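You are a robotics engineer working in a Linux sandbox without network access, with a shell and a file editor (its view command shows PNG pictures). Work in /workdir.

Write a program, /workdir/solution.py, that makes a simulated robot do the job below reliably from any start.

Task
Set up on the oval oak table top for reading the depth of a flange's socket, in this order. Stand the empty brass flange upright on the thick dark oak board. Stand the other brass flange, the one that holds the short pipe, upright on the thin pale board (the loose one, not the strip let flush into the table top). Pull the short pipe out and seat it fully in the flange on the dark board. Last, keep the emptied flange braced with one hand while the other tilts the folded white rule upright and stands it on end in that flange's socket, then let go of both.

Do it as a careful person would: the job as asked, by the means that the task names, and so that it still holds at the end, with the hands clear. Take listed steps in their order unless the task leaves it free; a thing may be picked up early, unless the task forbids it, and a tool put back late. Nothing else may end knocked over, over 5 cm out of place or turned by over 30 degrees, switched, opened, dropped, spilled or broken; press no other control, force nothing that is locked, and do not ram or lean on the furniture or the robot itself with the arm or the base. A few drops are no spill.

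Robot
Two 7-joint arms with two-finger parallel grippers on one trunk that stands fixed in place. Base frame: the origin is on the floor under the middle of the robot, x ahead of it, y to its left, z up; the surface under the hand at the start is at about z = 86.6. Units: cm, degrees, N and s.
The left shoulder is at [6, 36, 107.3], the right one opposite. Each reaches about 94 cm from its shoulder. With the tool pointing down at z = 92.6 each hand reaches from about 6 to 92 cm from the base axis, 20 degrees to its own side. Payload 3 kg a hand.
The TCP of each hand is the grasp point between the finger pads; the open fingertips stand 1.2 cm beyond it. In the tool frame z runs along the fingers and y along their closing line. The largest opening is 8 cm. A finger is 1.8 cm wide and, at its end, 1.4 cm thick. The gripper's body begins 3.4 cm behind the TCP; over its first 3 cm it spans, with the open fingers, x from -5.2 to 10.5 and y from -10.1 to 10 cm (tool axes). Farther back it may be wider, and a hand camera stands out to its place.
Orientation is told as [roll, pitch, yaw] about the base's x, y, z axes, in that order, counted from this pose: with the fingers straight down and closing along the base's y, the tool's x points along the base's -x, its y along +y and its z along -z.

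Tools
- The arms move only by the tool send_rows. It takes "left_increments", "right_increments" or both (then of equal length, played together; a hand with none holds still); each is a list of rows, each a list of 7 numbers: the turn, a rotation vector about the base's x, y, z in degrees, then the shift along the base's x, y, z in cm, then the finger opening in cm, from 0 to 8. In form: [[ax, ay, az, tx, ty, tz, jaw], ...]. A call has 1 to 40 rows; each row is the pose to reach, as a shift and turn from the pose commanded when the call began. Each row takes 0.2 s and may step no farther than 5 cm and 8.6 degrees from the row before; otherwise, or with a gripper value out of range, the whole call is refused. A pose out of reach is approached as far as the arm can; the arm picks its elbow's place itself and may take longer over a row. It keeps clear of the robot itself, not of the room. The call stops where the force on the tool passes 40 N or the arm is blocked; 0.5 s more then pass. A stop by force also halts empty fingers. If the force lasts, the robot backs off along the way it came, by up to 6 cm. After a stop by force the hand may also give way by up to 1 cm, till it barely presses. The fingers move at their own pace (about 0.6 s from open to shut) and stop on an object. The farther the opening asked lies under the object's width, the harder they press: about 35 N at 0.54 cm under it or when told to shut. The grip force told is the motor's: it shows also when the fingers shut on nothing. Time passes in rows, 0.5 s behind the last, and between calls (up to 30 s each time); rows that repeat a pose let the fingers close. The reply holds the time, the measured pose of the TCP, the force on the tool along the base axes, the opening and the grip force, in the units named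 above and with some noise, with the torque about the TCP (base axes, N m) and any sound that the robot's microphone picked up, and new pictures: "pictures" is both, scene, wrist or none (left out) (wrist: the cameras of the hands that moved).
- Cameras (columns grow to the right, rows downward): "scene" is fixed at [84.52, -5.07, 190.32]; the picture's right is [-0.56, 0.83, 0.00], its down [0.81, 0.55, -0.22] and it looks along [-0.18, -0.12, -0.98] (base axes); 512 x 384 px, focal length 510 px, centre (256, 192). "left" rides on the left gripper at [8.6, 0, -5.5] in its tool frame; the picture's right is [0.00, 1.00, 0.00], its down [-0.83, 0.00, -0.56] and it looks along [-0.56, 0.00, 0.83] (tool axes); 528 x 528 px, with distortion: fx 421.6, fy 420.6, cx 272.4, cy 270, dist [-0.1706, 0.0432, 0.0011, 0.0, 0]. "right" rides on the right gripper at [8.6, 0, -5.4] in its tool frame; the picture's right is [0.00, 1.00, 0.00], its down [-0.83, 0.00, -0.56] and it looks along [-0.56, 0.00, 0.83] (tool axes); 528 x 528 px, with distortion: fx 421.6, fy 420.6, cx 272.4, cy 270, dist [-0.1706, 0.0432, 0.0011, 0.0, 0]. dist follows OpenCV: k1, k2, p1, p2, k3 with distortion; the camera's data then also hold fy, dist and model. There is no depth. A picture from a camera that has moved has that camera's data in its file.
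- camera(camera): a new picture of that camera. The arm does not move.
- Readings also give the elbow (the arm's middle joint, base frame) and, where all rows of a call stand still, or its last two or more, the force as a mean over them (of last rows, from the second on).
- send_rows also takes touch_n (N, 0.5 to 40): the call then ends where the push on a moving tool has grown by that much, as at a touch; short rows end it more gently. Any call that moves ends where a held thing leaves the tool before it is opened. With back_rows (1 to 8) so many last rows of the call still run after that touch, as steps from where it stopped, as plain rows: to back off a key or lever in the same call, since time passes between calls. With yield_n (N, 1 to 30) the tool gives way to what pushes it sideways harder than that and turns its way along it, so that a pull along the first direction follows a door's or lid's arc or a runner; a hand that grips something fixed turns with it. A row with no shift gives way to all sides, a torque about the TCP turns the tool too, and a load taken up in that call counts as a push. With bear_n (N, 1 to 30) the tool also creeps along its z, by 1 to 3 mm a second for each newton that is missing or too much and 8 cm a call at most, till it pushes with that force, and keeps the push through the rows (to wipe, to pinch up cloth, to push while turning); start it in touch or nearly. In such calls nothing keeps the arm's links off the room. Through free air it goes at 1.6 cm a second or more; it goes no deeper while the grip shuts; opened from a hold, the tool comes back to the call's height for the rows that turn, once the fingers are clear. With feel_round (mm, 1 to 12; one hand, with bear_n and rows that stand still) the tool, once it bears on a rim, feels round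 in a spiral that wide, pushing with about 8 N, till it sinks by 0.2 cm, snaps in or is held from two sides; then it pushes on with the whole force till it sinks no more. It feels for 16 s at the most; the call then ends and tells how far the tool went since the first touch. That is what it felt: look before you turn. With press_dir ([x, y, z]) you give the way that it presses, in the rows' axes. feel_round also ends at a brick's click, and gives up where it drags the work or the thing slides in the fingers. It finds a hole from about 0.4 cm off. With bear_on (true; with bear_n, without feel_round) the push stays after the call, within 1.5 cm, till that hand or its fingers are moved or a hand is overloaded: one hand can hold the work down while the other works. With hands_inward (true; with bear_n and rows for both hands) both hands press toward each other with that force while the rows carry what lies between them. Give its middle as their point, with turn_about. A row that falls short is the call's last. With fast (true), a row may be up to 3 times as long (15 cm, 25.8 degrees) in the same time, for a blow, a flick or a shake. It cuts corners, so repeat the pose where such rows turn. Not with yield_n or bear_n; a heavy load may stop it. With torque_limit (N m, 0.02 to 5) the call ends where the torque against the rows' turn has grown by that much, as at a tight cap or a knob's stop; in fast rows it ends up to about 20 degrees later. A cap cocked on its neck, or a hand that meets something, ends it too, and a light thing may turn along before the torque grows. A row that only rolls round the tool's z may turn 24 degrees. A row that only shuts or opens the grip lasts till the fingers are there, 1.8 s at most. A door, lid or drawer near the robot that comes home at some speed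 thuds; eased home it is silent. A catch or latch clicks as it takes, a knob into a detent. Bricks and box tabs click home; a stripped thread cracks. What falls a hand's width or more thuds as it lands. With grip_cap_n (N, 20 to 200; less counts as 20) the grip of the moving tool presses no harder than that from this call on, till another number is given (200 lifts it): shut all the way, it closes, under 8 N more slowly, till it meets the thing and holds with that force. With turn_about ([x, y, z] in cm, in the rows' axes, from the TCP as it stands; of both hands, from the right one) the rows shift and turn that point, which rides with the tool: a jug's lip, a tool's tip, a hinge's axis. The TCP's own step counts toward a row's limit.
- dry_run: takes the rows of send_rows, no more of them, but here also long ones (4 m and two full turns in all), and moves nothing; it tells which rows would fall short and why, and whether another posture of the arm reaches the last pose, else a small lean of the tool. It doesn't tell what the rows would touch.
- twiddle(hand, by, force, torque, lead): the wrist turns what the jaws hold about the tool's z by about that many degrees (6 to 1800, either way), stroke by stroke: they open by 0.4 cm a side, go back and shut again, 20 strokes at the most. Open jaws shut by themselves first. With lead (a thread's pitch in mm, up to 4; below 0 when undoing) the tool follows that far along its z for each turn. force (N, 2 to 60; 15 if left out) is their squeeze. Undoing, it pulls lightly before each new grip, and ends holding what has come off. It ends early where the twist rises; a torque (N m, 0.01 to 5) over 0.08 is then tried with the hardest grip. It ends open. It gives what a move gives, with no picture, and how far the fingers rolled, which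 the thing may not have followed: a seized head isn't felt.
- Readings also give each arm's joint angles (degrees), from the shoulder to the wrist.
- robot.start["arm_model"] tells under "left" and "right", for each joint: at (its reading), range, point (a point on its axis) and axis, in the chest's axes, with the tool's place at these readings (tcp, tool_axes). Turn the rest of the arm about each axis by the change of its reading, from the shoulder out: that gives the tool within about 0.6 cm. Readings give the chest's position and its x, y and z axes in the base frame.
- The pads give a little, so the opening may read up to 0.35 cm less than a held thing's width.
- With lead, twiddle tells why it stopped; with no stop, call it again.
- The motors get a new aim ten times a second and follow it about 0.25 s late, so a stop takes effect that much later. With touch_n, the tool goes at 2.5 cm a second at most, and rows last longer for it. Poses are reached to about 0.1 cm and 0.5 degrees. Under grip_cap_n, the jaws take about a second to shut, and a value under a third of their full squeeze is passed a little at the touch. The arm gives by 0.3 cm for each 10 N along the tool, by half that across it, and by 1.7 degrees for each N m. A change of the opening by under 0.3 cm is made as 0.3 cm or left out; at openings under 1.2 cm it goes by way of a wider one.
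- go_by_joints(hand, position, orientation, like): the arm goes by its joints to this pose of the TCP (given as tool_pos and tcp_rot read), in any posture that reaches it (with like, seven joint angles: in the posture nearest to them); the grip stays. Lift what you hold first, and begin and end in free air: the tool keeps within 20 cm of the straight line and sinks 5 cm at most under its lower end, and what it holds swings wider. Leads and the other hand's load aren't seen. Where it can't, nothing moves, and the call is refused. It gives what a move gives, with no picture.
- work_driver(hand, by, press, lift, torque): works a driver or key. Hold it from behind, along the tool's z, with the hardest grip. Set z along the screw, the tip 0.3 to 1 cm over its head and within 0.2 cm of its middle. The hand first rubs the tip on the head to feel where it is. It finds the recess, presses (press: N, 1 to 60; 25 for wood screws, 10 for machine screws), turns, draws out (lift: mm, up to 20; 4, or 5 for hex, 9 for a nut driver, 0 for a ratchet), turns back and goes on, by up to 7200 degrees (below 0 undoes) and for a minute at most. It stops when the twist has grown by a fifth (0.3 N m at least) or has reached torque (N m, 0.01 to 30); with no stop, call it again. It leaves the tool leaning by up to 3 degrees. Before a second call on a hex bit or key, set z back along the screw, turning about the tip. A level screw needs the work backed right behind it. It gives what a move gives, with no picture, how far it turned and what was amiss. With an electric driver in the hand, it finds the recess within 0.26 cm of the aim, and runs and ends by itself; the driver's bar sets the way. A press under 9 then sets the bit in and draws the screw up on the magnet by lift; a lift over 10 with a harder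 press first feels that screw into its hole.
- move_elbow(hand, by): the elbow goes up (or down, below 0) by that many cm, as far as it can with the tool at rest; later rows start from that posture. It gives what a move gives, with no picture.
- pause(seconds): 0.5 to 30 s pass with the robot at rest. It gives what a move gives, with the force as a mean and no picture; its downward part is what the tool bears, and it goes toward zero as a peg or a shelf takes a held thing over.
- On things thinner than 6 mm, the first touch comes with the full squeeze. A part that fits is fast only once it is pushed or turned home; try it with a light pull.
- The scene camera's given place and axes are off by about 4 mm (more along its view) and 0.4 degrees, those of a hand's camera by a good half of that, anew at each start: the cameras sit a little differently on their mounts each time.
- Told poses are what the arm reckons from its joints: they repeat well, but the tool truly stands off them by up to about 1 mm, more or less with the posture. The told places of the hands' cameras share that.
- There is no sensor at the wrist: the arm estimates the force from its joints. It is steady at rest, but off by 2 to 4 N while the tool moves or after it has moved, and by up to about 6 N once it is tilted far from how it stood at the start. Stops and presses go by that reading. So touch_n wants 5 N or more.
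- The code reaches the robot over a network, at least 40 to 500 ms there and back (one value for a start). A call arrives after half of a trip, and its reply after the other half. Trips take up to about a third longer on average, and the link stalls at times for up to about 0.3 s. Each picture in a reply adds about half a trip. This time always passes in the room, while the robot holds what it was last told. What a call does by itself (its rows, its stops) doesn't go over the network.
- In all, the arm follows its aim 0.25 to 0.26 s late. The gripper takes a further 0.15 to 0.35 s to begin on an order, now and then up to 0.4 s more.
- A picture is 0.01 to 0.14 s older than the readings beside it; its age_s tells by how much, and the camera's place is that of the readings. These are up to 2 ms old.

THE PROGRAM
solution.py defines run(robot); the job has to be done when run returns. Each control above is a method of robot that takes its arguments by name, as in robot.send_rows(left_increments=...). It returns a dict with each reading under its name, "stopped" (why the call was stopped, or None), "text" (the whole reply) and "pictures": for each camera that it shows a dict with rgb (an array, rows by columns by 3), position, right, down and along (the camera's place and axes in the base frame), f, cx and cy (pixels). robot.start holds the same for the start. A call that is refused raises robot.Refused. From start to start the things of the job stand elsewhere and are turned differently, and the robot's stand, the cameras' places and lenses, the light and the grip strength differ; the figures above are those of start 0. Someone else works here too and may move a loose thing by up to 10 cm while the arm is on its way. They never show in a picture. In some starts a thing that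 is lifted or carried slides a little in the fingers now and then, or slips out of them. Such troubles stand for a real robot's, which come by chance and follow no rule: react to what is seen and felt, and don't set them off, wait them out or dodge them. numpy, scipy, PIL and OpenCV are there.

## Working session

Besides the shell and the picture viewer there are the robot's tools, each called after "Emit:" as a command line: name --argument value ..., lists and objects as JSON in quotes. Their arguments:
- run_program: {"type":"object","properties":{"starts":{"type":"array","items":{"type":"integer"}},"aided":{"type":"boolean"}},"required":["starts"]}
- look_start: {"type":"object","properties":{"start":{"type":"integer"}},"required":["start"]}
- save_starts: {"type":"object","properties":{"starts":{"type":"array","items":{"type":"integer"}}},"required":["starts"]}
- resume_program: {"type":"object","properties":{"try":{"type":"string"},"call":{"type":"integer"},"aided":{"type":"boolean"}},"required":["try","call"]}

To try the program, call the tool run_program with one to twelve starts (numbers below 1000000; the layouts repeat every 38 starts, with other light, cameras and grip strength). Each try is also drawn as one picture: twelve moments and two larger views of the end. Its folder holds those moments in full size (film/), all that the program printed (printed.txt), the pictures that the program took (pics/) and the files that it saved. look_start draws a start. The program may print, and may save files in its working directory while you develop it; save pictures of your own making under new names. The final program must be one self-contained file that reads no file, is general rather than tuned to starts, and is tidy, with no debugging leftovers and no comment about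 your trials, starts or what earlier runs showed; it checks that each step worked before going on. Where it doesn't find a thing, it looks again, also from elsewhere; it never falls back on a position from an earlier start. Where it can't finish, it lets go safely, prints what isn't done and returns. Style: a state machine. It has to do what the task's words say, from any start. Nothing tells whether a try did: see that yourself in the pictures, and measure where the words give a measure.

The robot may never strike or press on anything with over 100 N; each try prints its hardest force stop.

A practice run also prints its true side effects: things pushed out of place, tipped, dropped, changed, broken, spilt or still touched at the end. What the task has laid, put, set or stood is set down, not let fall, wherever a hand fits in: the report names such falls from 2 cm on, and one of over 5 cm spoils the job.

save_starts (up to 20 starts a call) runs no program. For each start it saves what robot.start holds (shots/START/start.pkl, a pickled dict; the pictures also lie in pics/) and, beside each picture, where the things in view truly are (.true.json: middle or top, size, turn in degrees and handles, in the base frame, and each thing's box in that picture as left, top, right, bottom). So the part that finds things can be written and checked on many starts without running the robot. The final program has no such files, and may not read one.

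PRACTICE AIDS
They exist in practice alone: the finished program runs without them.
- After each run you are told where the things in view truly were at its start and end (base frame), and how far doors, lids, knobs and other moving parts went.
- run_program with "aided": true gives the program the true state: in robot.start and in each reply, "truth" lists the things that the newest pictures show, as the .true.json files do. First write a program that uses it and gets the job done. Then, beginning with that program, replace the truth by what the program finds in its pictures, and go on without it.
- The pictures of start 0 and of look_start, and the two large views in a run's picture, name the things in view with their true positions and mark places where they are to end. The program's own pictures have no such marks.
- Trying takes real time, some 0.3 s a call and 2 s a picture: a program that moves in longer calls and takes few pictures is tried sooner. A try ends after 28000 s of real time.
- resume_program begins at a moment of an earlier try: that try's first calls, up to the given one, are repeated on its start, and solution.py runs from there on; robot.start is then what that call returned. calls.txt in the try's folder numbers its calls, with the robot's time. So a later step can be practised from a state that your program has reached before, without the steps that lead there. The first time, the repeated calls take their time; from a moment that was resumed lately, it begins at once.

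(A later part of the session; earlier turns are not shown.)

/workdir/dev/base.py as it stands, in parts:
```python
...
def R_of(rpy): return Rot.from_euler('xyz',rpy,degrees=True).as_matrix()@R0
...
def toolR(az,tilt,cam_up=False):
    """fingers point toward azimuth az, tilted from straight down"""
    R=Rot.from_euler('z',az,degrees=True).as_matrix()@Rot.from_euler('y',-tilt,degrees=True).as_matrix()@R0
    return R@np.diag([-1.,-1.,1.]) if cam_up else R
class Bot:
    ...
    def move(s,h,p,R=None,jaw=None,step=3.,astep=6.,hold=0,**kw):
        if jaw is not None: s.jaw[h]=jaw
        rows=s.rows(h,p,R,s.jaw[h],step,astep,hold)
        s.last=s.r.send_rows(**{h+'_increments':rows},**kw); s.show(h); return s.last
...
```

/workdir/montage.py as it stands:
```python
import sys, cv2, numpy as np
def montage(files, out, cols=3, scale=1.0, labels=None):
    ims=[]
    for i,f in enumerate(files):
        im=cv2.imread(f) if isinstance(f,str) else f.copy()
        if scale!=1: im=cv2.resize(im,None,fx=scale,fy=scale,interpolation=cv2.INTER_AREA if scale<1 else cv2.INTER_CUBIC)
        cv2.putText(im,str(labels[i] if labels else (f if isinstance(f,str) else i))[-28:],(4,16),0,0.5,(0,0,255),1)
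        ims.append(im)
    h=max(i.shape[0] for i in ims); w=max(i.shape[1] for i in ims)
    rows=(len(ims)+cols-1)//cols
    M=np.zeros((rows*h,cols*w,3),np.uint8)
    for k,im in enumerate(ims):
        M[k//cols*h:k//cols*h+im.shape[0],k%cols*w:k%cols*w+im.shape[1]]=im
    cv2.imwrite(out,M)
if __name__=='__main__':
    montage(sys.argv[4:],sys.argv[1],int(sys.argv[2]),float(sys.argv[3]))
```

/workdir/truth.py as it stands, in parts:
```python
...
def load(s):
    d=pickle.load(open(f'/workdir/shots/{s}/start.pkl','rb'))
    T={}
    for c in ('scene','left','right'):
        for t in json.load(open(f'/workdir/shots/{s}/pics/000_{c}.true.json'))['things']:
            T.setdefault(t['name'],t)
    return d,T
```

Emit:
run_program --starts '[0,1,2]' --aided true

```text
start 0: the program ran to its end; ended at 65 s after 30 calls; force stops 3, the hardest at 58 N; side effects: spare flange is still touched; spare flange does not stay where it was left; picture: runs/004_start0/film.png
truly, at the start (base frame, cm): spare flange middle [72.8, -19.1, 93.6], turned -135.0 degrees; dark oak sample middle [80.7, -34.6, 92.3], turned 142.0 degrees; pipe flange middle [84.0, -3.5, 93.6], turned -105.0 degrees; thin test board middle [60.8, -8.5, 91.0], turned -45.0 degrees; short pipe middle [84.0, -3.5, 97.1], turned -125.0 degrees; spare flange socket top [72.8, -19.1, 91.2], turned -147.0 degrees; folding rule middle [58.7, -28.2, 92.1], turned -32.0 degrees; flange socket top [84.0, -3.5, 91.3], turned -135.0 degrees; wireless charger middle [71.7, 8.4, 88.5], turned -143.0 degrees; foam mounting pad middle [71.6, 8.5, 87.2], turned -143.0 degrees; plywood cover plate middle [86.3, 6.4, 90.1], turned -143.0 degrees
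truly, at the end (base frame, cm): spare flange middle [82.1, -3.0, 106.4], turned -121.0 degrees; dark oak sample middle [80.7, -34.6, 92.3], turned 142.0 degrees; pipe flange middle [85.6, -2.4, 93.6], turned -106.0 degrees; thin test board middle [60.8, -8.5, 91.0], turned -45.0 degrees; short pipe middle [85.6, -2.4, 97.1], turned -127.0 degrees; spare flange socket top [82.2, -2.9, 104.0], turned -133.0 degrees; folding rule middle [58.7, -28.2, 92.1], turned -32.0 degrees; flange socket top [85.6, -2.4, 91.3], turned -135.0 degrees; plywood cover plate middle [86.3, 6.4, 90.1], turned -143.0 degrees; wireless charger middle [71.7, 8.4, 88.5], turned -143.0 degrees; foam mounting pad middle [71.6, 8.5, 87.2], turned -143.0 degrees
 mean [0.21, -0.93, -0.01] [0.23, 0.07, -0.05] 0.0 27.6
t33.5 right [72.96, -19.08, 95.98] [-0.3, -15.4, 10.2] F [1.5, -1.1, 8.3] M [0.03, 0.37, -0.06] w 1.15 0.1 q [10.3, 24.8, 4.3, 106.2, -5.6, 33.8, 8.1] 
t35.2 right [72.69, -19.12, 109.06] [-0.4, -15.2, 10.3] F [-0.7, -0.7, -9.0] M [0.36, -0.15, -0.04] w 1.9 0.2 q [9.9, 15.9, 5.2, 99.1, -3.9, 50.0, 6.6] 
t38.0 right [83.77, -3.64, 109.71] [-0.1, -34.7, 20.0] F [-7.8, -7.9, 14.4] M [-0.04, 0.59, 0.03] w 1.9 0.0 q [18.0, 39.3, 6.9, 70.1, -9.3, 36.4, 7.8] 
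t39.4 right [83.8, -3.53, 109.7] [-0.3, -35.0, 20.3] F [-4.1, -2.6, -2.9] M [0.24, 0.13, 0.02] w 1.87 0.0 q [18.1, 39.2, 6.8, 70.4, -9.4, 35.9, 7.7] STOP:stopped in row 3 (right hand): the force on the tool passed its limit at 58 N (the readings are from after the stop); the commanded pose is now the measured one
   mean [-2.94, -1.7, -1.19] [0.15, 0.28, -0.01] 1.87 0.1
t43.3 right [83.8, -3.58, 109.61] [0.0, -35.7, 20.2] F [1.7, 0.3, 0.8] M [0.34, 0.13, -0.07] w 0.0 23.8 q [17.9, 38.9, 6.8, 71.4, -9.3, 34.4, 7.7] 
   mean [1.7, 0.27, 0.92] [0.34, 0.11, -0.06] 0.0 24.3
t48.7 right [83.76, -3.57, 109.51] [0.3, -37.1, 20.1] F [0.5, 0.0, 2.9] M [0.26, -0.08, 0.0] w 0.0 24.4 q [17.8, 38.4, 6.8, 73.1, -9.3, 31.9, 7.8] STOP:stopped in row 15 (right hand): the force on the tool passed its limit at 43 N (the readings are from after the stop); the commanded pose is now the measured one
   mean [1.11, -0.35, 3.46] [0.33, 0.03, 0.03] 0.0 23.8
t52.9 right [83.91, -3.59, 109.57] [0.2, -38.6, 20.2] F [0.2, -0.4, 3.8] M [0.42, -0.22, 0.03] w 0.0 23.6 q [17.9, 38.2, 6.5, 74.1, -9.6, 29.6, 8.1] STOP:stopped in row 9 (right hand): the force on the tool passed its limit at 46 N (the readings are from after the stop); the commanded pose is now the measured one
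   mean [0.93, 0.23, 4.86] [0.31, -0.04, 0.02] 0.0 24.4
t56.0 right [83.95, -3.59, 109.57] [0.1, -38.7, 20.2] F [1.5, 0.2, 2.2] M [0.42, 0.1, -0.13] w 0.0 23.5 q [17.9, 38.2, 6.4, 74.1, -9.6, 29.4, 8.1] STOP:stopped in row 3 (right hand): the force on the tool changed by as much as was asked; the commanded pose now lies on the row's line, as far along as the tool got
   mean [1.21, 0.12, 2.69] [0.44, 0.09, -0.12] 0.0 24.0
t63.9 right [83.91, -3.59, 109.62] [0.4, -38.4, 20.0] F [1.3, -1.4, 3.0] M [0.47, 0.11, 0.09] w 2.16 0.1 q [17.8, 38.2, 6.6, 73.9, -9.4, 29.8, 7.9] 
t65.4 right [81.07, -3.5, 109.63] [0.2, -38.4, 20.1] F [0.5, -1.2, -8.1] M [0.39, 0.06, 0.01] w 2.11 0.1 q [18.6, 32.5, 6.0, 83.2, -10.3, 26.3, 10.1]

start 1: the program ran to its end; ended at 61 s after 30 calls; force stops 0; side effects: none; picture: runs/004_start1/film.png
truly, at the start (base frame, cm): spare flange middle [72.8, -19.1, 93.6], turned -135.0 degrees; dark oak sample middle [80.2, -39.2, 92.3], turned -12.0 degrees; pipe flange middle [84.0, -3.5, 93.6], turned -105.0 degrees; thin test board middle [60.8, -8.5, 91.0], turned -45.0 degrees; short pipe middle [84.0, -3.5, 97.1], turned -125.0 degrees; spare flange socket top [72.8, -19.1, 91.2], turned -147.0 degrees; folding rule middle [62.1, -22.8, 92.1], turned -43.0 degrees; flange socket top [84.0, -3.5, 91.3], turned -135.0 degrees; wireless charger middle [71.7, 8.4, 88.5], turned -143.0 degrees; foam mounting pad middle [71.6, 8.5, 87.2], turned -143.0 degrees
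truly, at the end (base frame, cm): spare flange middle [72.8, -19.0, 93.6], turned -135.0 degrees; dark oak sample middle [80.2, -39.2, 92.3], turned -12.0 degrees; pipe flange middle [84.0, -3.5, 93.6], turned -105.0 degrees; thin test board middle [60.8, -8.5, 91.0], turned -45.0 degrees; short pipe middle [84.0, -3.3, 97.1], turned -125.0 degrees; spare flange socket top [72.8, -19.0, 91.2], turned -147.0 degrees; folding rule middle [62.1, -22.8, 92.1], turned -43.0 degrees; flange socket top [84.0, -3.5, 91.3], turned -135.0 degrees; plywood cover plate middle [86.3, 6.4, 90.1], turned -143.0 degrees; wireless charger middle [71.7, 8.4, 88.5], turned -143.0 degrees; foam mounting pad middle [71.6, 8.5, 87.2], turned -143.0 degrees
 105.3, -5.4, 37.6, 7.7] STOP:stopped in row 3 (right hand): the held thing left the tool; the commanded pose is now the measured one
   mean [-0.97, 0.95, 0.17] [-0.17, -0.23, 0.05] 0.0 16.4
t27.1 right [72.83, -19.13, 98.94] [-0.1, -15.2, 10.2] F [-0.4, 1.3, 0.4] M [-0.18, -0.17, 0.1] w 0.0 16.9 q [9.0, 22.2, 5.7, 105.3, -5.4, 37.5, 7.7] STOP:stopped in row 1 (right hand): the held thing left the tool; the commanded pose is now the measured one
   mean [-0.38, 1.17, 0.48] [-0.17, -0.17, 0.11] 0.0 16.4
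t31.5 right [72.83, -19.13, 98.95] [-0.1, -15.2, 10.2] F [-0.3, 1.2, 0.4] M [-0.17, -0.17, 0.1] w 8.0 0.1 q [9.0, 22.2, 5.7, 105.3, -5.4, 37.5, 7.7] 
t33.2 right [72.79, -19.12, 110.04] [-0.1, -15.2, 10.2] F [-0.8, 0.7, 0.6] M [-0.14, -0.11, -0.09] w 8.0 0.0 q [8.7, 15.8, 6.4, 97.8, -3.8, 51.4, 6.4] 
t36.2 right [83.99, -3.47, 107.94] [0.1, -34.8, 20.2] F [-1.7, -0.2, 0.4] M [-0.01, -0.25, -0.04] w 8.0 0.0 q [17.3, 40.4, 7.7, 70.9, -10.2, 34.4, 8.1] 
t39.2 right [84.05, -3.49, 101.6] [-0.1, -35.1, 19.9] F [0.5, 1.3, 2.3] M [-0.27, -0.09, -0.02] w 8.0 0.0 q [18.1, 43.8, 6.2, 74.7, -11.4, 27.0, 9.9] 
   mean [0.51, 1.32, 2.33] [-0.25, -0.09, -0.03] 8.0 0.0
t42.9 right [84.06, -3.54, 101.6] [0.1, -35.1, 19.7] F [0.8, 0.8, 4.7] M [-0.22, -0.08, -0.08] w 4.83 22.1 q [17.9, 43.7, 6.3, 74.8, -11.3, 26.8, 9.8] 
   mean [0.95, 0.87, 4.64] [-0.22, -0.07, -0.08] 4.83 21.9
t46.8 right [84.01, -3.42, 102.42] [-0.1, -35.1, 19.8] F [0.5, 0.1, -1.6] M [-0.3, -0.24, -0.03] w 4.83 22.1 q [18.0, 43.2, 6.3, 74.4, -11.3, 27.8, 9.8] 
   mean [-0.26, 0.47, 3.75] [-0.21, -0.22, -0.03] 4.82 22.0
t50.8 right [84.04, -3.47, 105.23] [0.0, -35.1, 19.8] F [0.2, -0.1, -3.8] M [-0.06, -0.23, -0.04] w 4.82 21.9 q [17.8, 41.6, 6.8, 72.9, -10.7, 30.9, 9.2] 
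   mean [0.27, -0.18, -3.87] [-0.08, -0.24, -0.05] 4.82 21.9
t55.1 right [84.02, -3.47, 102.68] [-0.1, -35.1, 19.8] F [-0.7, -0.4, 0.1] M [-0.21, -0.28, -0.01] w 4.82 21.8 q [18.0, 43.1, 6.3, 74.2, -11.1, 28.1, 9.7] STOP:stopped in row 7 (right hand): the force on the tool changed by as much as was asked; the commanded pose now lies on the row's line, as far along as the tool got
   mean [-0.91, -0.41, -0.65] [-0.21, -0.26, 0.0] 4.82 22.1
t59.2 right [84.03, -3.47, 102.67] [0.0, -35.1, 19.8] F [-0.4, 0.1, 2.4] M [-0.16, -0.24, -0.12] w 8.0 0.0 q [18.0, 43.1, 6.3, 74.1, -11.1, 28.2, 9.6] 
t60.8 right [80.94, -3.51, 109.99] [0.0, -35.1, 19.8] F [-1.4, 1.3, 1.4] M [-0.16, -0.21, -0.06] w 8.0 0.1 q [18.1, 33.1, 7.0, 80.1, -10.5, 32.3, 10.1]

start 2: the program ran to its end; ended at 55 s after 30 calls; force stops 0; side effects: none; picture: runs/004_start2/film.png
truly, at the start (base frame, cm): spare flange middle [72.8, -19.1, 93.6], turned -135.0 degrees; dark oak sample middle [84.3, -33.4, 92.3], turned -19.0 degrees; pipe flange middle [84.0, -3.5, 93.6], turned -105.0 degrees; thin test board middle [60.8, -8.5, 91.0], turned -45.0 degrees; short pipe middle [84.0, -3.5, 97.1], turned -125.0 degrees; spare flange socket top [72.8, -19.1, 91.2], turned -147.0 degrees; folding rule middle [57.2, -20.9, 92.1], turned 131.0 degrees; flange socket top [84.0, -3.5, 91.3], turned -135.0 degrees; wireless charger middle [71.7, 8.4, 88.5], turned -143.0 degrees; foam mounting pad middle [71.6, 8.5, 87.2], turned -143.0 degrees
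truly, at the end (base frame, cm): spare flange middle [72.8, -19.0, 93.6], turned -135.0 degrees; dark oak sample middle [84.3, -33.4, 92.3], turned -19.0 degrees; pipe flange middle [84.0, -3.5, 93.6], turned -105.0 degrees; thin test board middle [60.8, -8.5, 91.0], turned -45.0 degrees; short pipe middle [84.0, -3.4, 97.1], turned -125.0 degrees; spare flange socket top [72.8, -19.0, 91.2], turned -147.0 degrees; folding rule middle [57.2, -20.9, 92.1], turned 131.0 degrees; flange socket top [84.0, -3.5, 91.3], turned -135.0 degrees; plywood cover plate middle [86.3, 6.4, 90.1], turned -143.0 degrees; wireless charger middle [71.7, 8.4, 88.5], turned -143.0 degrees; foam mounting pad middle [71.6, 8.5, 87.2], turned -143.0 degrees
 [0.09, 0.13, -0.14] w 6.58 38.9 q [6.7, 22.3, 8.4, 105.1, -7.4, 37.9, 9.4] 
   mean [-0.83, -0.12, -6.41] [0.11, 0.22, -0.12] 6.58 38.7
t25.2 right [72.79, -19.07, 95.03] [-0.3, -15.1, 10.0] F [0.4, 0.4, -4.6] M [-0.01, 0.28, -0.02] w 6.58 38.8 q [7.1, 25.6, 7.8, 106.6, -8.4, 33.2, 10.1] STOP:stopped in row 2 (right hand): the force on the tool changed by as much as was asked; the commanded pose now lies on the row's line, as far along as the tool got
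   mean [-0.28, 0.21, -4.28] [0.04, 0.18, -0.04] 6.58 38.8
t28.5 right [72.79, -19.07, 95.03] [-0.2, -15.1, 10.0] F [-0.7, 0.1, 1.1] M [-0.07, 0.23, -0.06] w 7.98 0.1 q [7.1, 25.6, 7.8, 106.6, -8.3, 33.2, 10.1] 
t30.2 right [72.82, -19.14, 109.95] [-0.2, -15.1, 10.0] F [-0.3, 0.6, -0.3] M [-0.01, 0.22, -0.07] w 7.98 0.0 q [6.2, 16.0, 9.2, 97.7, -5.1, 51.6, 7.4] 
t32.5 right [83.98, -3.42, 108.06] [0.1, -34.9, 20.2] F [-0.8, 0.0, 0.9] M [0.15, 0.34, -0.17] w 7.98 0.1 q [15.8, 40.5, 9.9, 70.9, -12.3, 34.5, 9.2] 
t34.3 right [84.06, -3.61, 101.49] [0.2, -34.9, 19.6] F [-1.0, 0.3, 0.9] M [0.18, 0.33, -0.15] w 7.98 0.1 q [16.5, 44.0, 8.2, 74.6, -13.4, 27.2, 11.0] 
   mean [-1.03, 0.53, 0.67] [0.18, 0.31, -0.13] 7.98 0.1
t38.0 right [84.05, -3.57, 101.5] [0.0, -34.9, 19.7] F [-1.1, 0.8, 1.4] M [0.14, 0.19, -0.13] w 4.83 39.2 q [16.6, 44.0, 8.1, 74.5, -13.5, 27.3, 11.0] 
   mean [-1.4, 0.68, 1.0] [0.08, 0.39, -0.16] 4.83 39.1
t41.6 right [83.95, -3.5, 102.45] [0.1, -34.9, 19.7] F [0.8, -0.9, -4.0] M [0.22, 0.43, -0.07] w 4.83 38.9 q [16.5, 43.2, 8.3, 74.4, -13.3, 28.2, 10.9] 
   mean [0.82, -0.88, -3.95] [0.22, 0.44, -0.07] 4.83 38.8
t45.5 right [84.07, -3.54, 105.59] [0.1, -34.9, 19.7] F [-1.6, 0.3, -5.3] M [0.05, 0.18, -0.26] w 4.83 38.6 q [16.3, 41.7, 8.9, 72.4, -12.6, 31.7, 10.1] 
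   mean [-1.61, 0.28, -5.28] [0.03, 0.18, -0.26] 4.83 39.2
t50.3 right [83.99, -3.47, 101.51] [0.0, -34.9, 19.7] F [-1.9, -0.3, -0.8] M [0.11, 0.32, -0.03] w 4.83 39.0 q [16.8, 43.9, 8.0, 74.6, -13.3, 27.3, 11.0] STOP:stopped in row 11 (right hand): the force on the tool changed by as much as was asked; the commanded pose now lies on the row's line, as far along as the tool got
   mean [-2.03, -0.32, -1.15] [0.09, 0.32, -0.02] 4.83 38.5
t53.8 right [84.0, -3.46, 101.5] [0.1, -34.9, 19.7] F [-1.7, -0.1, 1.3] M [0.11, 0.26, -0.06] w 8.01 0.0 q [16.8, 43.9, 8.0, 74.6, -13.3, 27.3, 11.0] 
t55.3 right [80.94, -3.48, 109.99] [0.1, -34.9, 19.7] F [-0.1, 0.3, 0.7] M [0.13, 0.45, -0.21] w 8.01 0.0 q [16.6, 33.2, 9.1, 79.9, -12.2, 32.8, 11.1]
```

```bash
cd /workdir; for s in 0 1 2; do echo == $s; head -18 runs/004_start$s/printed.txt | sed 's/ q \[[^]]*\]//; s/the commanded pose.*//' ; done; python3 montage.py view/a.png 3 0.8 $(ls runs/004_start0/pics/*right.png | sed -n 2,3p) $(ls runs/004_start1/pics/*right.png | sed -n 2,3p)  $(ls runs/004_start2/pics/*right.png | sed -n '3p;6p')
```

```text
== 0
t2.9 right [72.79, -19.02, 104.05] [0.3, -14.9, 9.9] F [-0.9, -0.8, 0.6] M [0.22, 0.14, -0.07] w 7.99 0.1 
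t5.0 right [72.75, -19.2, 94.98] [-0.2, -15.2, 10.0] F [1.0, -0.8, -1.1] M [0.25, 0.31, -0.08] w 7.99 0.2 
   mean [0.98, -0.9, -1.38] [0.26, 0.32, -0.08] 7.99 0.1
t8.5 right [72.73, -19.21, 94.98] [-0.2, -15.2, 9.9] F [0.0, -2.1, -1.9] M [0.45, 0.07, -0.12] w 6.58 35.4 
   mean [-0.56, -1.07, 0.23] [0.44, -0.02, -0.14] 6.58 35.0
t12.0 right [72.87, -19.05, 96.01] [-0.2, -15.2, 10.0] F [0.7, 0.0, -9.7] M [0.31, -0.02, -0.22] w 6.58 35.6 
   mean [0.78, -0.06, -8.8] [0.27, 0.03, -0.2] 6.58 34.9
t15.3 right [72.74, -19.08, 98.98] [-0.2, -15.2, 10.0] F [0.2, -0.8, -9.5] M [0.15, -0.2, 0.02] w 6.58 34.8 
   mean [0.26, -0.77, -9.48] [0.14, -0.18, 0.03] 6.58 34.9
t18.5 right [72.84, -19.1, 103.1] [-0.3, -15.2, 10.0] F [-0.1, 0.2, 0.0] M [0.13, -0.12, -0.06] w 5.57 0.1 STOP:stopped in row 2 (right hand): the held thing left the tool; 
t19.8 right [68.79, -23.07, 102.99] [-0.3, -15.2, 10.0] F [0.0, -0.5, -1.2] M [0.29, 0.16, -0.04] w 0.0 27.7 
t21.1 right [72.85, -19.11, 99.01] [-0.4, -15.1, 10.0] F [-1.4, -0.9, 0.3] M [0.35, 0.02, -0.01] w 0.0 27.0 
   mean [-1.1, -1.75, -0.5] [0.47, 0.08, 0.0] 0.0 27.5
t25.6 right [72.9, -19.12, 95.27] [-0.3, -15.0, 10.0] F [0.2, -1.3, 0.3] M [0.26, 0.06, -0.09] w 0.0 27.2 STOP:stopped in row 2 (right hand): the force on the tool changed by as much as was asked; 
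   mean [0.21, -0.93, -0.01] [0.23, 0.07, -0.05] 0.0 27.6
t33.5 right [72.96, -19.08, 95.98] [-0.3, -15.4, 10.2] F [1.5, -1.1, 8.3] M [0.03, 0.37, -0.06] w 1.15 0.1 
t35.2 right [72.69, -19.12, 109.06] [-0.4, -15.2, 10.3] F [-0.7, -0.7, -9.0] M [0.36, -0.15, -0.04] w 1.9 0.2 
t38.0 right [83.77, -3.64, 109.71] [-0.1, -34.7, 20.0] F [-7.8, -7.9, 14.4] M [-0.04, 0.59, 0.03] w 1.9 0.0 
== 1
t3.1 right [72.8, -19.16, 104.03] [-0.1, -14.9, 10.1] F [0.8, -0.1, 0.3] M [-0.02, 0.02, -0.05] w 8.0 0.1 
t5.6 right [72.85, -19.04, 94.91] [0.0, -14.9, 10.1] F [0.5, 0.3, -1.0] M [-0.11, 0.0, 0.06] w 8.0 0.1 
   mean [0.42, 0.37, -0.78] [-0.12, 0.0, 0.06] 8.0 0.1
t10.0 right [72.76, -19.07, 94.94] [0.0, -15.0, 10.2] F [-0.7, -0.5, -0.9] M [0.0, -0.15, 0.0] w 6.58 22.1 
   mean [0.48, -0.23, -0.67] [0.05, 0.21, 0.02] 6.58 21.8
t13.9 right [72.88, -19.1, 95.98] [-0.1, -15.0, 10.2] F [-1.2, -0.6, -8.3] M [-0.03, -0.16, -0.03] w 6.58 21.6 
   mean [-1.18, -0.56, -8.05] [-0.05, -0.14, -0.01] 6.58 21.8
t17.6 right [72.76, -19.12, 99.02] [-0.1, -15.0, 10.1] F [-1.8, 1.2, -8.1] M [-0.17, -0.32, 0.01] w 6.58 22.7 
   mean [-1.82, 1.28, -7.96] [-0.18, -0.33, 0.02] 6.58 21.6
t20.9 right [72.85, -19.06, 103.04] [-0.1, -15.0, 10.1] F [-2.0, 2.5, -7.0] M [-0.31, -0.39, 0.02] w 6.58 22.1 
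t22.2 right [68.69, -23.11, 102.99] [-0.1, -15.1, 10.2] F [-1.3, 0.7, -7.9] M [-0.06, -0.2, -0.01] w 6.58 21.9 
t24.1 right [72.84, -19.15, 99.05] [-0.1, -15.2, 10.2] F [-0.8, 0.5, 0.2] M [-0.23, -0.26, 0.04] w 5.58 0.1 STOP:stopped in row 3 (right hand): the held thing left the tool; 
   mean [-0.97, 0.95, 0.17] [-0.17, -0.23, 0.05] 0.0 16.4
t27.1 right [72.83, -19.13, 98.94] [-0.1, -15.2, 10.2] F [-0.4, 1.3, 0.4] M [-0.18, -0.17, 0.1] w 0.0 16.9 STOP:stopped in row 1 (right hand): the held thing left the tool; 
   mean [-0.38, 1.17, 0.48] [-0.17, -0.17, 0.11] 0.0 16.4
t31.5 right [72.83, -19.13, 98.95] [-0.1, -15.2, 10.2] F [-0.3, 1.2, 0.4] M [-0.17, -0.17, 0.1] w 8.0 0.1 
t33.2 right [72.79, -19.12, 110.04] [-0.1, -15.2, 10.2] F [-0.8, 0.7, 0.6] M [-0.14, -0.11, -0.09] w 8.0 0.0 
t36.2 right [83.99, -3.47, 107.94] [0.1, -34.8, 20.2] F [-1.7, -0.2, 0.4] M [-0.01, -0.25, -0.04] w 8.0 0.0 
== 2
t2.9 right [72.77, -19.09, 104.0] [0.1, -15.0, 9.9] F [-0.7, 0.0, 1.7] M [-0.01, 0.13, -0.11] w 8.01 0.1 
t5.2 right [72.79, -19.12, 94.96] [0.2, -15.1, 9.8] F [0.1, -0.8, 0.5] M [0.12, 0.26, -0.05] w 8.01 0.0 
   mean [0.22, -0.95, 0.84] [0.15, 0.32, -0.04] 8.01 0.0
t8.6 right [72.79, -19.14, 95.01] [-0.2, -15.1, 9.9] F [0.9, -0.2, -0.1] M [0.35, -0.09, -0.08] w 6.58 38.8 
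   mean [-1.03, -1.05, 0.57] [0.45, 0.34, -0.09] 6.58 38.9
t11.9 right [72.79, -19.03, 96.06] [-0.3, -15.1, 10.0] F [-0.5, -0.8, -7.1] M [0.19, 0.19, -0.22] w 6.58 39.1 
   mean [-0.35, -0.42, -7.53] [0.15, 0.21, -0.19] 6.58 39.0
t15.1 right [72.88, -19.1, 99.02] [-0.3, -15.0, 10.0] F [-1.0, -0.3, -9.0] M [0.02, -0.07, -0.13] w 6.58 39.1 
   mean [-1.13, -0.32, -8.45] [0.06, 0.03, -0.12] 6.58 38.3
t18.1 right [72.83, -19.13, 102.99] [-0.3, -15.0, 10.0] F [-0.5, 1.0, -7.6] M [-0.07, 0.24, -0.11] w 6.58 39.3 
t19.2 right [68.79, -23.14, 103.02] [-0.3, -15.1, 10.0] F [1.3, 1.4, -7.2] M [-0.08, 0.36, -0.04] w 6.58 39.0 
t20.6 right [72.8, -19.03, 99.07] [-0.3, -15.1, 10.0] F [-1.6, 0.1, -6.6] M [0.09, 0.13, -0.14] w 6.58 38.9 
   mean [-0.83, -0.12, -6.41] [0.11, 0.22, -0.12] 6.58 38.7
t25.2 right [72.79, -19.07, 95.03] [-0.3, -15.1, 10.0] F [0.4, 0.4, -4.6] M [-0.01, 0.28, -0.02] w 6.58 38.8 STOP:stopped in row 2 (right hand): the force on the tool changed by as much as was asked; 
   mean [-0.28, 0.21, -4.28] [0.04, 0.18, -0.04] 6.58 38.8
t28.5 right [72.79, -19.07, 95.03] [-0.2, -15.1, 10.0] F [-0.7, 0.1, 1.1] M [-0.07, 0.23, -0.06] w 7.98 0.1 
t30.2 right [72.82, -19.14, 109.95] [-0.2, -15.1, 10.0] F [-0.3, 0.6, -0.3] M [-0.01, 0.22, -0.07] w 7.98 0.0 
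t32.5 right [83.98, -3.42, 108.06] [0.1, -34.9, 20.2] F [-0.8, 0.0, 0.9] M [0.15, 0.34, -0.17] w 7.98 0.1 
```

View /workdir/view/a.png

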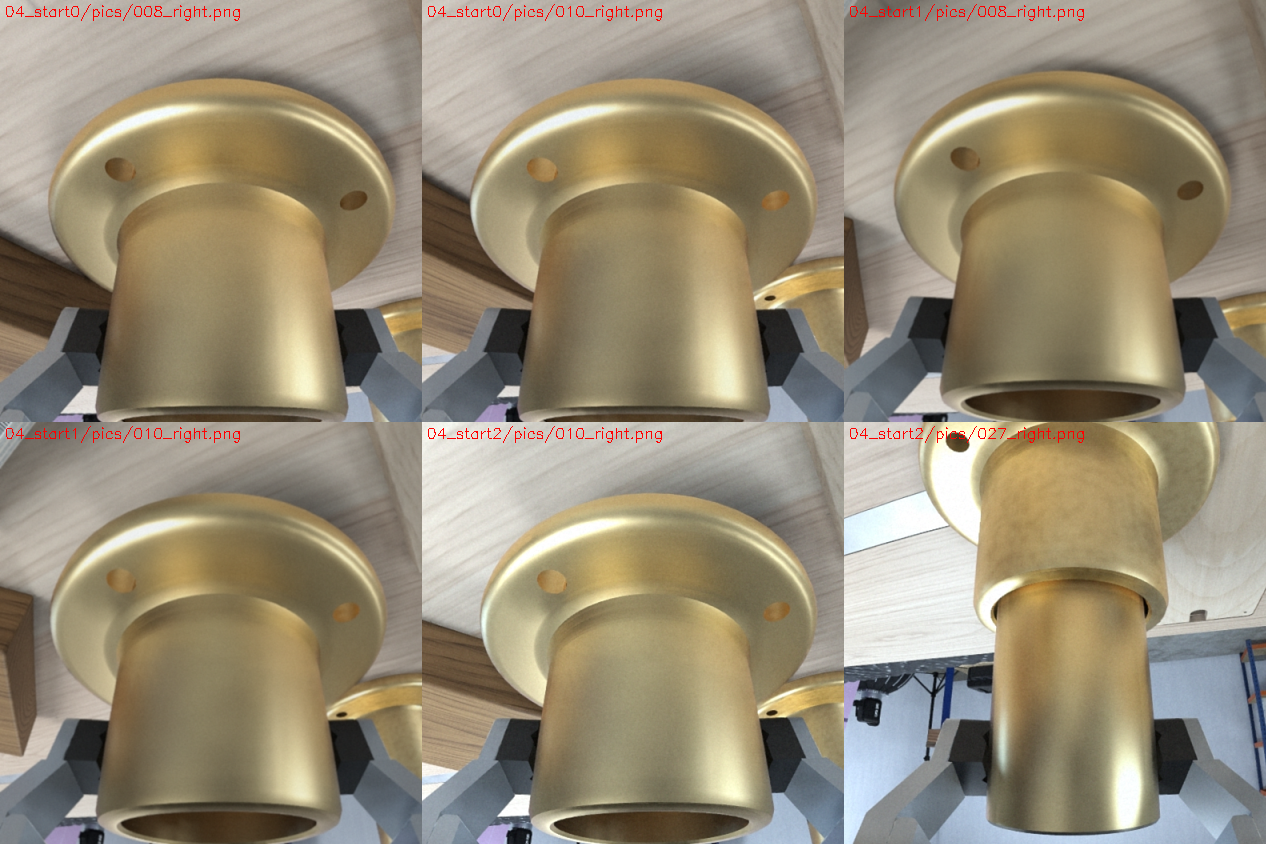

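```bash
cd /workdir && python3 -c "
import importlib
for m in ['torch','sklearn','numba','matplotlib','skimage','scipy','cv2','numpy']:
    try: print(m, importlib.import_module(m).__version__)
    except Exception as e: print(m,'no')
"
cat > dev/kin0.py <<'E'
def skew(a): return np.array([[0,-a[2],a[1]],[a[2],0,-a[0]],[-a[1],a[0],0.]])
class Arm:
    def __init__(s,m,chest):
        s.at=np.radians(m['at']); s.lo,s.hi=np.radians(m['range']).T
        s.pt=np.array(m['point'])+chest; s.ax=np.array(m['axis']); s.ax/=np.linalg.norm(s.ax,axis=1)[:,None]
        s.tcp=np.array(m['tcp'])+chest; s.R=Rot.from_matrix(np.array(m['tool_axes']).T).as_matrix()
        s.K=[skew(a) for a in s.ax]
    def fk(s,q):
        q=np.atleast_2d(q); n=len(q); R=np.tile(np.eye(3),(n,1,1)); t=np.zeros((n,3)); P=[];A=[]
        d=q-s.at
        for j in range(7):
            P.append(R@s.pt[j]+t); A.append(R@s.ax[j])
            Rj=np.eye(3)+np.sin(d[:,j])[:,None,None]*s.K[j]+(1-np.cos(d[:,j]))[:,None,None]*(s.K[j]@s.K[j])
            R=R@Rj; t=P[-1]-R@s.pt[j]
        return R@s.tcp+t,R@s.R,np.stack(P,1),np.stack(A,1)
    def step(s,q,p,R,L=20.,lam=1.):
        p0,R0_,P,A=s.fk(q)
        e=np.concatenate([p-p0,L*Rot.from_matrix(R@R0_.transpose(0,2,1)).as_rotvec()],1)
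        J=np.concatenate([np.cross(A,p0[:,None]-P),L*A],2).transpose(0,2,1)
        dq=(J.transpose(0,2,1)@np.linalg.solve(J@J.transpose(0,2,1)+lam*np.eye(6),e[...,None]))[...,0]
        dq*=np.minimum(1,0.4/np.abs(dq).max(1).clip(1e-9))[:,None]
        return np.clip(q+dq,s.lo,s.hi),np.linalg.norm(e,axis=1)
    def ik(s,q,p,R,it=40):
        q=np.atleast_2d(q).copy()
        for _ in range(it): q,e=s.step(q,p,R)
        return q,e
E
cat > dev/t1.py <<'E'
exec(open('dev/base.py').read()); exec(open('dev/kin0.py').read())
import re,pickle
d=pickle.load(open('shots/0/start.pkl','rb'))
arm=Arm(d['arm_model']['right'],np.array(d['chest position']))
prev=(np.array(d['right_tool_pos']),R_of(d['right_tcp_rot']),np.array(d['right_joint angles']))
for l in open('runs/003_start0/printed.txt'):
    m=re.match(r't[\d.]+ right (\[.*?\]) (\[.*?\]) .* q (\[.*?\])',l)
    if not m: continue
    p,r,q=[np.array(eval(x)) for x in m.groups()]; R=R_of(r)
    pf,Rf,_,_=arm.fk(np.radians(q))
    qq=np.radians(prev[2])[None]; rv=Rot.from_matrix(R@prev[1].T).as_rotvec()
    for u in np.linspace(0,1,30):
        qq,e=arm.ik(qq,prev[0]+u*(p-prev[0]),Rot.from_rotvec(rv*u).as_matrix()@prev[1],2)
    if np.linalg.norm(p-prev[0])>2 or np.linalg.norm(rv)>.1: print(np.round(pf[0]-p,2),q,np.round(np.degrees(qq[0])-q,1))
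    prev=(p,R,q)
E
python3 dev/t1.py
```

```text
torch no
sklearn no
numba no
matplotlib no
skimage no
scipy 1.16.1
cv2 4.12.0
numpy 2.3.5
[ 0.03  0.02 -0.03] [12.9  2.3 12.3 93.8 -0.7 84.1 25.4] [ 0.1 -0.1 -0.1  0.1  0.1 -0.  -0.1]
[ 0.02  0.03 -0.04] [ 11.6   2.4  13.5  93.7  -0.6  84.2 -65. ] [-0.1 -0.   0.  -0.   0.   0.1 -0.1]
[0.   0.03 0.03] [11.4 18.1  4.4 99.  -1.5 63.1 16.2] [ 0.1 -0.  -0.2  0.1  0.1 -0.1 -0.1]
[-0.04  0.02  0.  ] [ 10.2  52.2   4.8  46.9   2.1 105.1  14.2] [ 0.   0.1  0.  -0.1 -0.1 -0.  -0. ]
[-0.01  0.07  0.01] [ 13.8  17.3   1.2 106.2  -9.2  37.4  21.4] [-0.1  0.   0.  -0.  -0.   0.   0. ]
[-0.03  0.05 -0.  ] [ 14.2  24.1   0.3 109.9 -11.   27.   23.1] [-0.   0.  -0.  -0.1 -0.   0.1  0. ]
[0.01 0.04 0.01] [ 13.5  20.1   1.3 108.5  -9.3  32.5  21.5] [ 0.1 -0.  -0.1  0.1 -0.1 -0.1  0.1]
[-0.02  0.09 -0.05] [ 13.9  23.7   0.7 109.6 -10.3  27.9  22.6] [-0.1 -0.   0.  -0.   0.   0.  -0.1]
[-0.03  0.05  0.  ] [ -0.4  10.5  15.3 118.3   6.6  11.6 -12.4] [ 0.2  0.  -0.3  0.  -0.1 -0.1  0.1]
[0.04 0.08 0.01] [18.9 37.6  5.  75.8 -9.3 26.9  8.2] [-0.2 -0.1  0.2  0.2 -0.2 -0.   0.1]
[ 0.02  0.01 -0.07] [18.4 38.1  5.2 79.4 -9.1 21.   8.3] [ 0.1 -0.1 -0.1  0.  -0.1  0.   0.1]
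[-0.07  0.1   0.13] [19.8 30.2  4.4 89.2 -9.8 17.7 10.8] [-0.1  0.1  0.  -0.1 -0.1  0.1 -0. ]
```

```bash
cd /workdir && cat > dev/e3.py <<'E'
import pickle
def run(robot):
    b=Bot(robot); log=[]
    def snap(c):
        r=robot.camera(camera=c); log.append((c,{k:v for k,v in b.last.items() if k not in('pictures','truth')},r['pictures'][c]))
    b.move('right',[58,-10,112],toolR(0,0))
    b.move('left',[57,19,118],toolR(-90,56)); snap('left')
    b.move('right',[58,-10,112],toolR(90,0)); snap('left')
    b.move('right',[58,-10,112],toolR(180,0)); snap('left')
    b.move('right',[58,-10,112],toolR(90,0))
    b.move('right',[58,-10,112],toolR(0,0))
    b.move('right',[58,-10,112],toolR(-90,0)); snap('left')
    b.move('right',[58,-30,112],toolR(0,0))
    b.move('left',[70,8,112],toolR(0,0)); snap('scene')
    b.move('right',[64,-26,122],toolR(90,56)); snap('right')
    pickle.dump(log,open('log.pkl','wb'))
E
cat dev/base.py dev/e3.py > solution.py
```

```text
(no output)
```

Emit:
run_program --starts '[21]'

```text
start 21: the program ran to its end; ended at 38 s after 16 calls; force stops 0; side effects: none; picture: runs/005_start21/film.png
truly, at the start (base frame, cm): spare flange middle [91.2, -26.6, 93.6], turned 114.0 degrees; dark oak sample middle [76.3, -40.2, 92.3], turned -124.0 degrees; pipe flange middle [87.5, 0.0, 93.6], turned -105.0 degrees; thin test board middle [64.3, -4.9, 91.0], turned -45.0 degrees; short pipe middle [87.5, 0.0, 97.1], turned -125.0 degrees; spare flange socket top [91.2, -26.6, 91.2], turned 102.0 degrees; folding rule middle [67.9, -30.6, 92.1], turned 35.0 degrees; flange socket top [87.5, 0.0, 91.3], turned -135.0 degrees; wireless charger middle [75.3, 12.0, 88.5], turned -143.0 degrees; foam mounting pad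 middle [75.2, 12.0, 87.2], turned -143.0 degrees
truly, at the end (base frame, cm): spare flange middle [91.2, -26.6, 93.6], turned 114.0 degrees; dark oak sample middle [76.3, -40.2, 92.3], turned -124.0 degrees; pipe flange middle [87.5, 0.0, 93.6], turned -105.0 degrees; thin test board middle [64.3, -4.9, 91.0], turned -45.0 degrees; short pipe middle [87.5, 0.0, 97.1], turned -125.0 degrees; spare flange socket top [91.2, -26.6, 91.2], turned 102.0 degrees; folding rule middle [67.9, -30.6, 92.1], turned 35.0 degrees; flange socket top [87.5, 0.0, 91.3], turned -135.0 degrees; wireless charger middle [75.3, 12.0, 88.5], turned -143.0 degrees; foam mounting pad middle [75.2, 12.0, 87.2], turned -143.0 degrees; plywood cover plate middle [89.9, 9.9, 90.1], turned -143.0 degrees
t2.0 right [58.04, -9.96, 112.01] [-0.1, 0.1, 0.0] F [1.5, 0.2, -0.4] M [-0.08, 0.09, -0.02] w 8.01 0.1 q [11.5, 4.4, 15.6, 105.9, -1.3, 70.0, 27.5] 
t6.3 left [57.06, 19.04, 118.02] [0.0, -55.8, -90.2] F [-1.2, 0.2, -0.3] M [0.2, 0.23, 0.01] w 8.01 0.1 q [24.5, -7.7, -21.3, 120.8, 56.3, 73.6, -107.7] 
t10.0 right [58.02, -10.03, 112.0] [0.2, 0.1, 90.0] F [1.7, 3.2, -0.3] M [-0.25, 0.42, 0.06] w 8.01 0.1 q [9.1, 4.4, 18.0, 105.9, -1.5, 70.1, -62.4] 
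t13.9 right [58.0, -9.97, 111.99] [-0.1, -0.2, 180.0] F [0.1, 0.8, -0.4] M [-0.05, -0.02, 0.07] w 8.01 0.1 q [6.6, 4.4, 20.6, 106.0, -1.5, 70.0, -152.3] 
t17.9 right [57.95, -10.05, 112.0] [-0.2, 0.1, 90.1] F [1.5, 1.0, -0.5] M [0.1, 0.29, -0.03] w 8.01 0.1 q [9.3, 4.0, 17.8, 106.5, -1.5, 69.5, -62.5] 
t21.6 right [58.03, -9.95, 112.02] [0.0, 0.1, -0.2] F [1.4, 1.8, -1.2] M [-0.22, 0.3, 0.06] w 8.01 0.1 q [11.9, 4.3, 15.1, 106.0, -1.1, 69.9, 27.6] 
t25.4 right [58.01, -10.03, 111.97] [0.0, -0.2, -90.0] F [1.7, 3.0, 0.0] M [-0.32, 0.43, -0.08] w 8.01 0.1 q [14.6, 4.1, 12.3, 106.2, -1.1, 69.8, 117.3] 
t29.4 right [57.98, -30.01, 112.01] [0.0, 0.1, 0.3] F [1.6, 3.4, -0.1] M [-0.34, 0.29, 0.0] w 8.01 0.0 q [5.9, -6.0, 0.7, 118.2, 0.1, 67.9, 6.3] 
t33.6 left [69.97, 8.03, 112.01] [0.3, -0.3, 0.1] F [-0.3, -0.7, 0.9] M [0.04, -0.01, 0.04] w 8.01 0.1 q [32.4, 27.4, -11.8, 73.7, 5.1, 79.3, 21.0] 
t38.1 right [64.02, -25.94, 122.03] [-0.3, -55.7, 90.6] F [4.2, 3.1, -1.2] M [-0.29, 0.23, 0.02] w 8.01 0.1 q [8.0, 4.8, -15.2, 100.9, 56.4, 87.5, -107.3]
```

```bash
cd /workdir && cat > dev/t2.py <<'E'
exec(open('dev/base.py').read())
import pickle,cv2,sys
sys.path.insert(0,'.'); from montage import montage
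log=pickle.load(open('runs/005_start21/log.pkl','rb'))
def proj(pic,X):
    C=np.array([pic['right'],pic['down'],pic['along']]); c=(X-pic['position'])@C.T
    x=c[...,:2]/c[...,2:]
    if 'dist' in pic:
        k1,k2,p1,p2,k3=pic['dist']; r2=(x**2).sum(-1,keepdims=True); x=x*(1+k1*r2+k2*r2**2)
    return x*[pic['f'],pic.get('fy',pic['f'])]+[pic['cx'],pic['cy']]
ims=[]
for i,(c,r,pic) in enumerate(log):
    h='right' if c=='left' else 'left'
    if c=='scene': ims.append(cv2.resize(pic['rgb'][...,::-1],None,fx=1.4,fy=1.4)); continue
    p=np.array(r[h+'_tool_pos']); R=R_of(r[h+'_tcp_rot'])
    ax=0 if i in(0,2,5) else 1
    u,v=np.meshgrid(np.arange(-15,15,1/22),np.arange(-25,4,1/22))
    X=p+u[...,None]*R[:,ax]+v[...,None]*R[:,2]
    uv=proj(pic,X).astype(np.float32)
    im=cv2.remap(np.ascontiguousarray(pic['rgb'][...,::-1]),uv[...,0],uv[...,1],cv2.INTER_CUBIC)
    for a in range(-14,15,2):
        for z in range(-24,4,2): cv2.circle(im,(int((a+15)*22),int((z+25)*22)),2 if a%10==0 or z%10==0 else 1,(0,0,255),-1)
    print(i,(pic['position']-p)@R)
    ims.append(im)
montage(ims,'view/a.png',3)
E
python3 dev/t2.py
```

```text
0 [ 0.97 38.36 -1.98]
1 [-38.39646831   0.98717436  -2.05358421]
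2 [ -0.96697545 -38.34342639  -1.92971786]
3 [38.39274984 -0.97       -2.14402877]
5 [  5.8889743  -43.24830031  -6.16744697]
```

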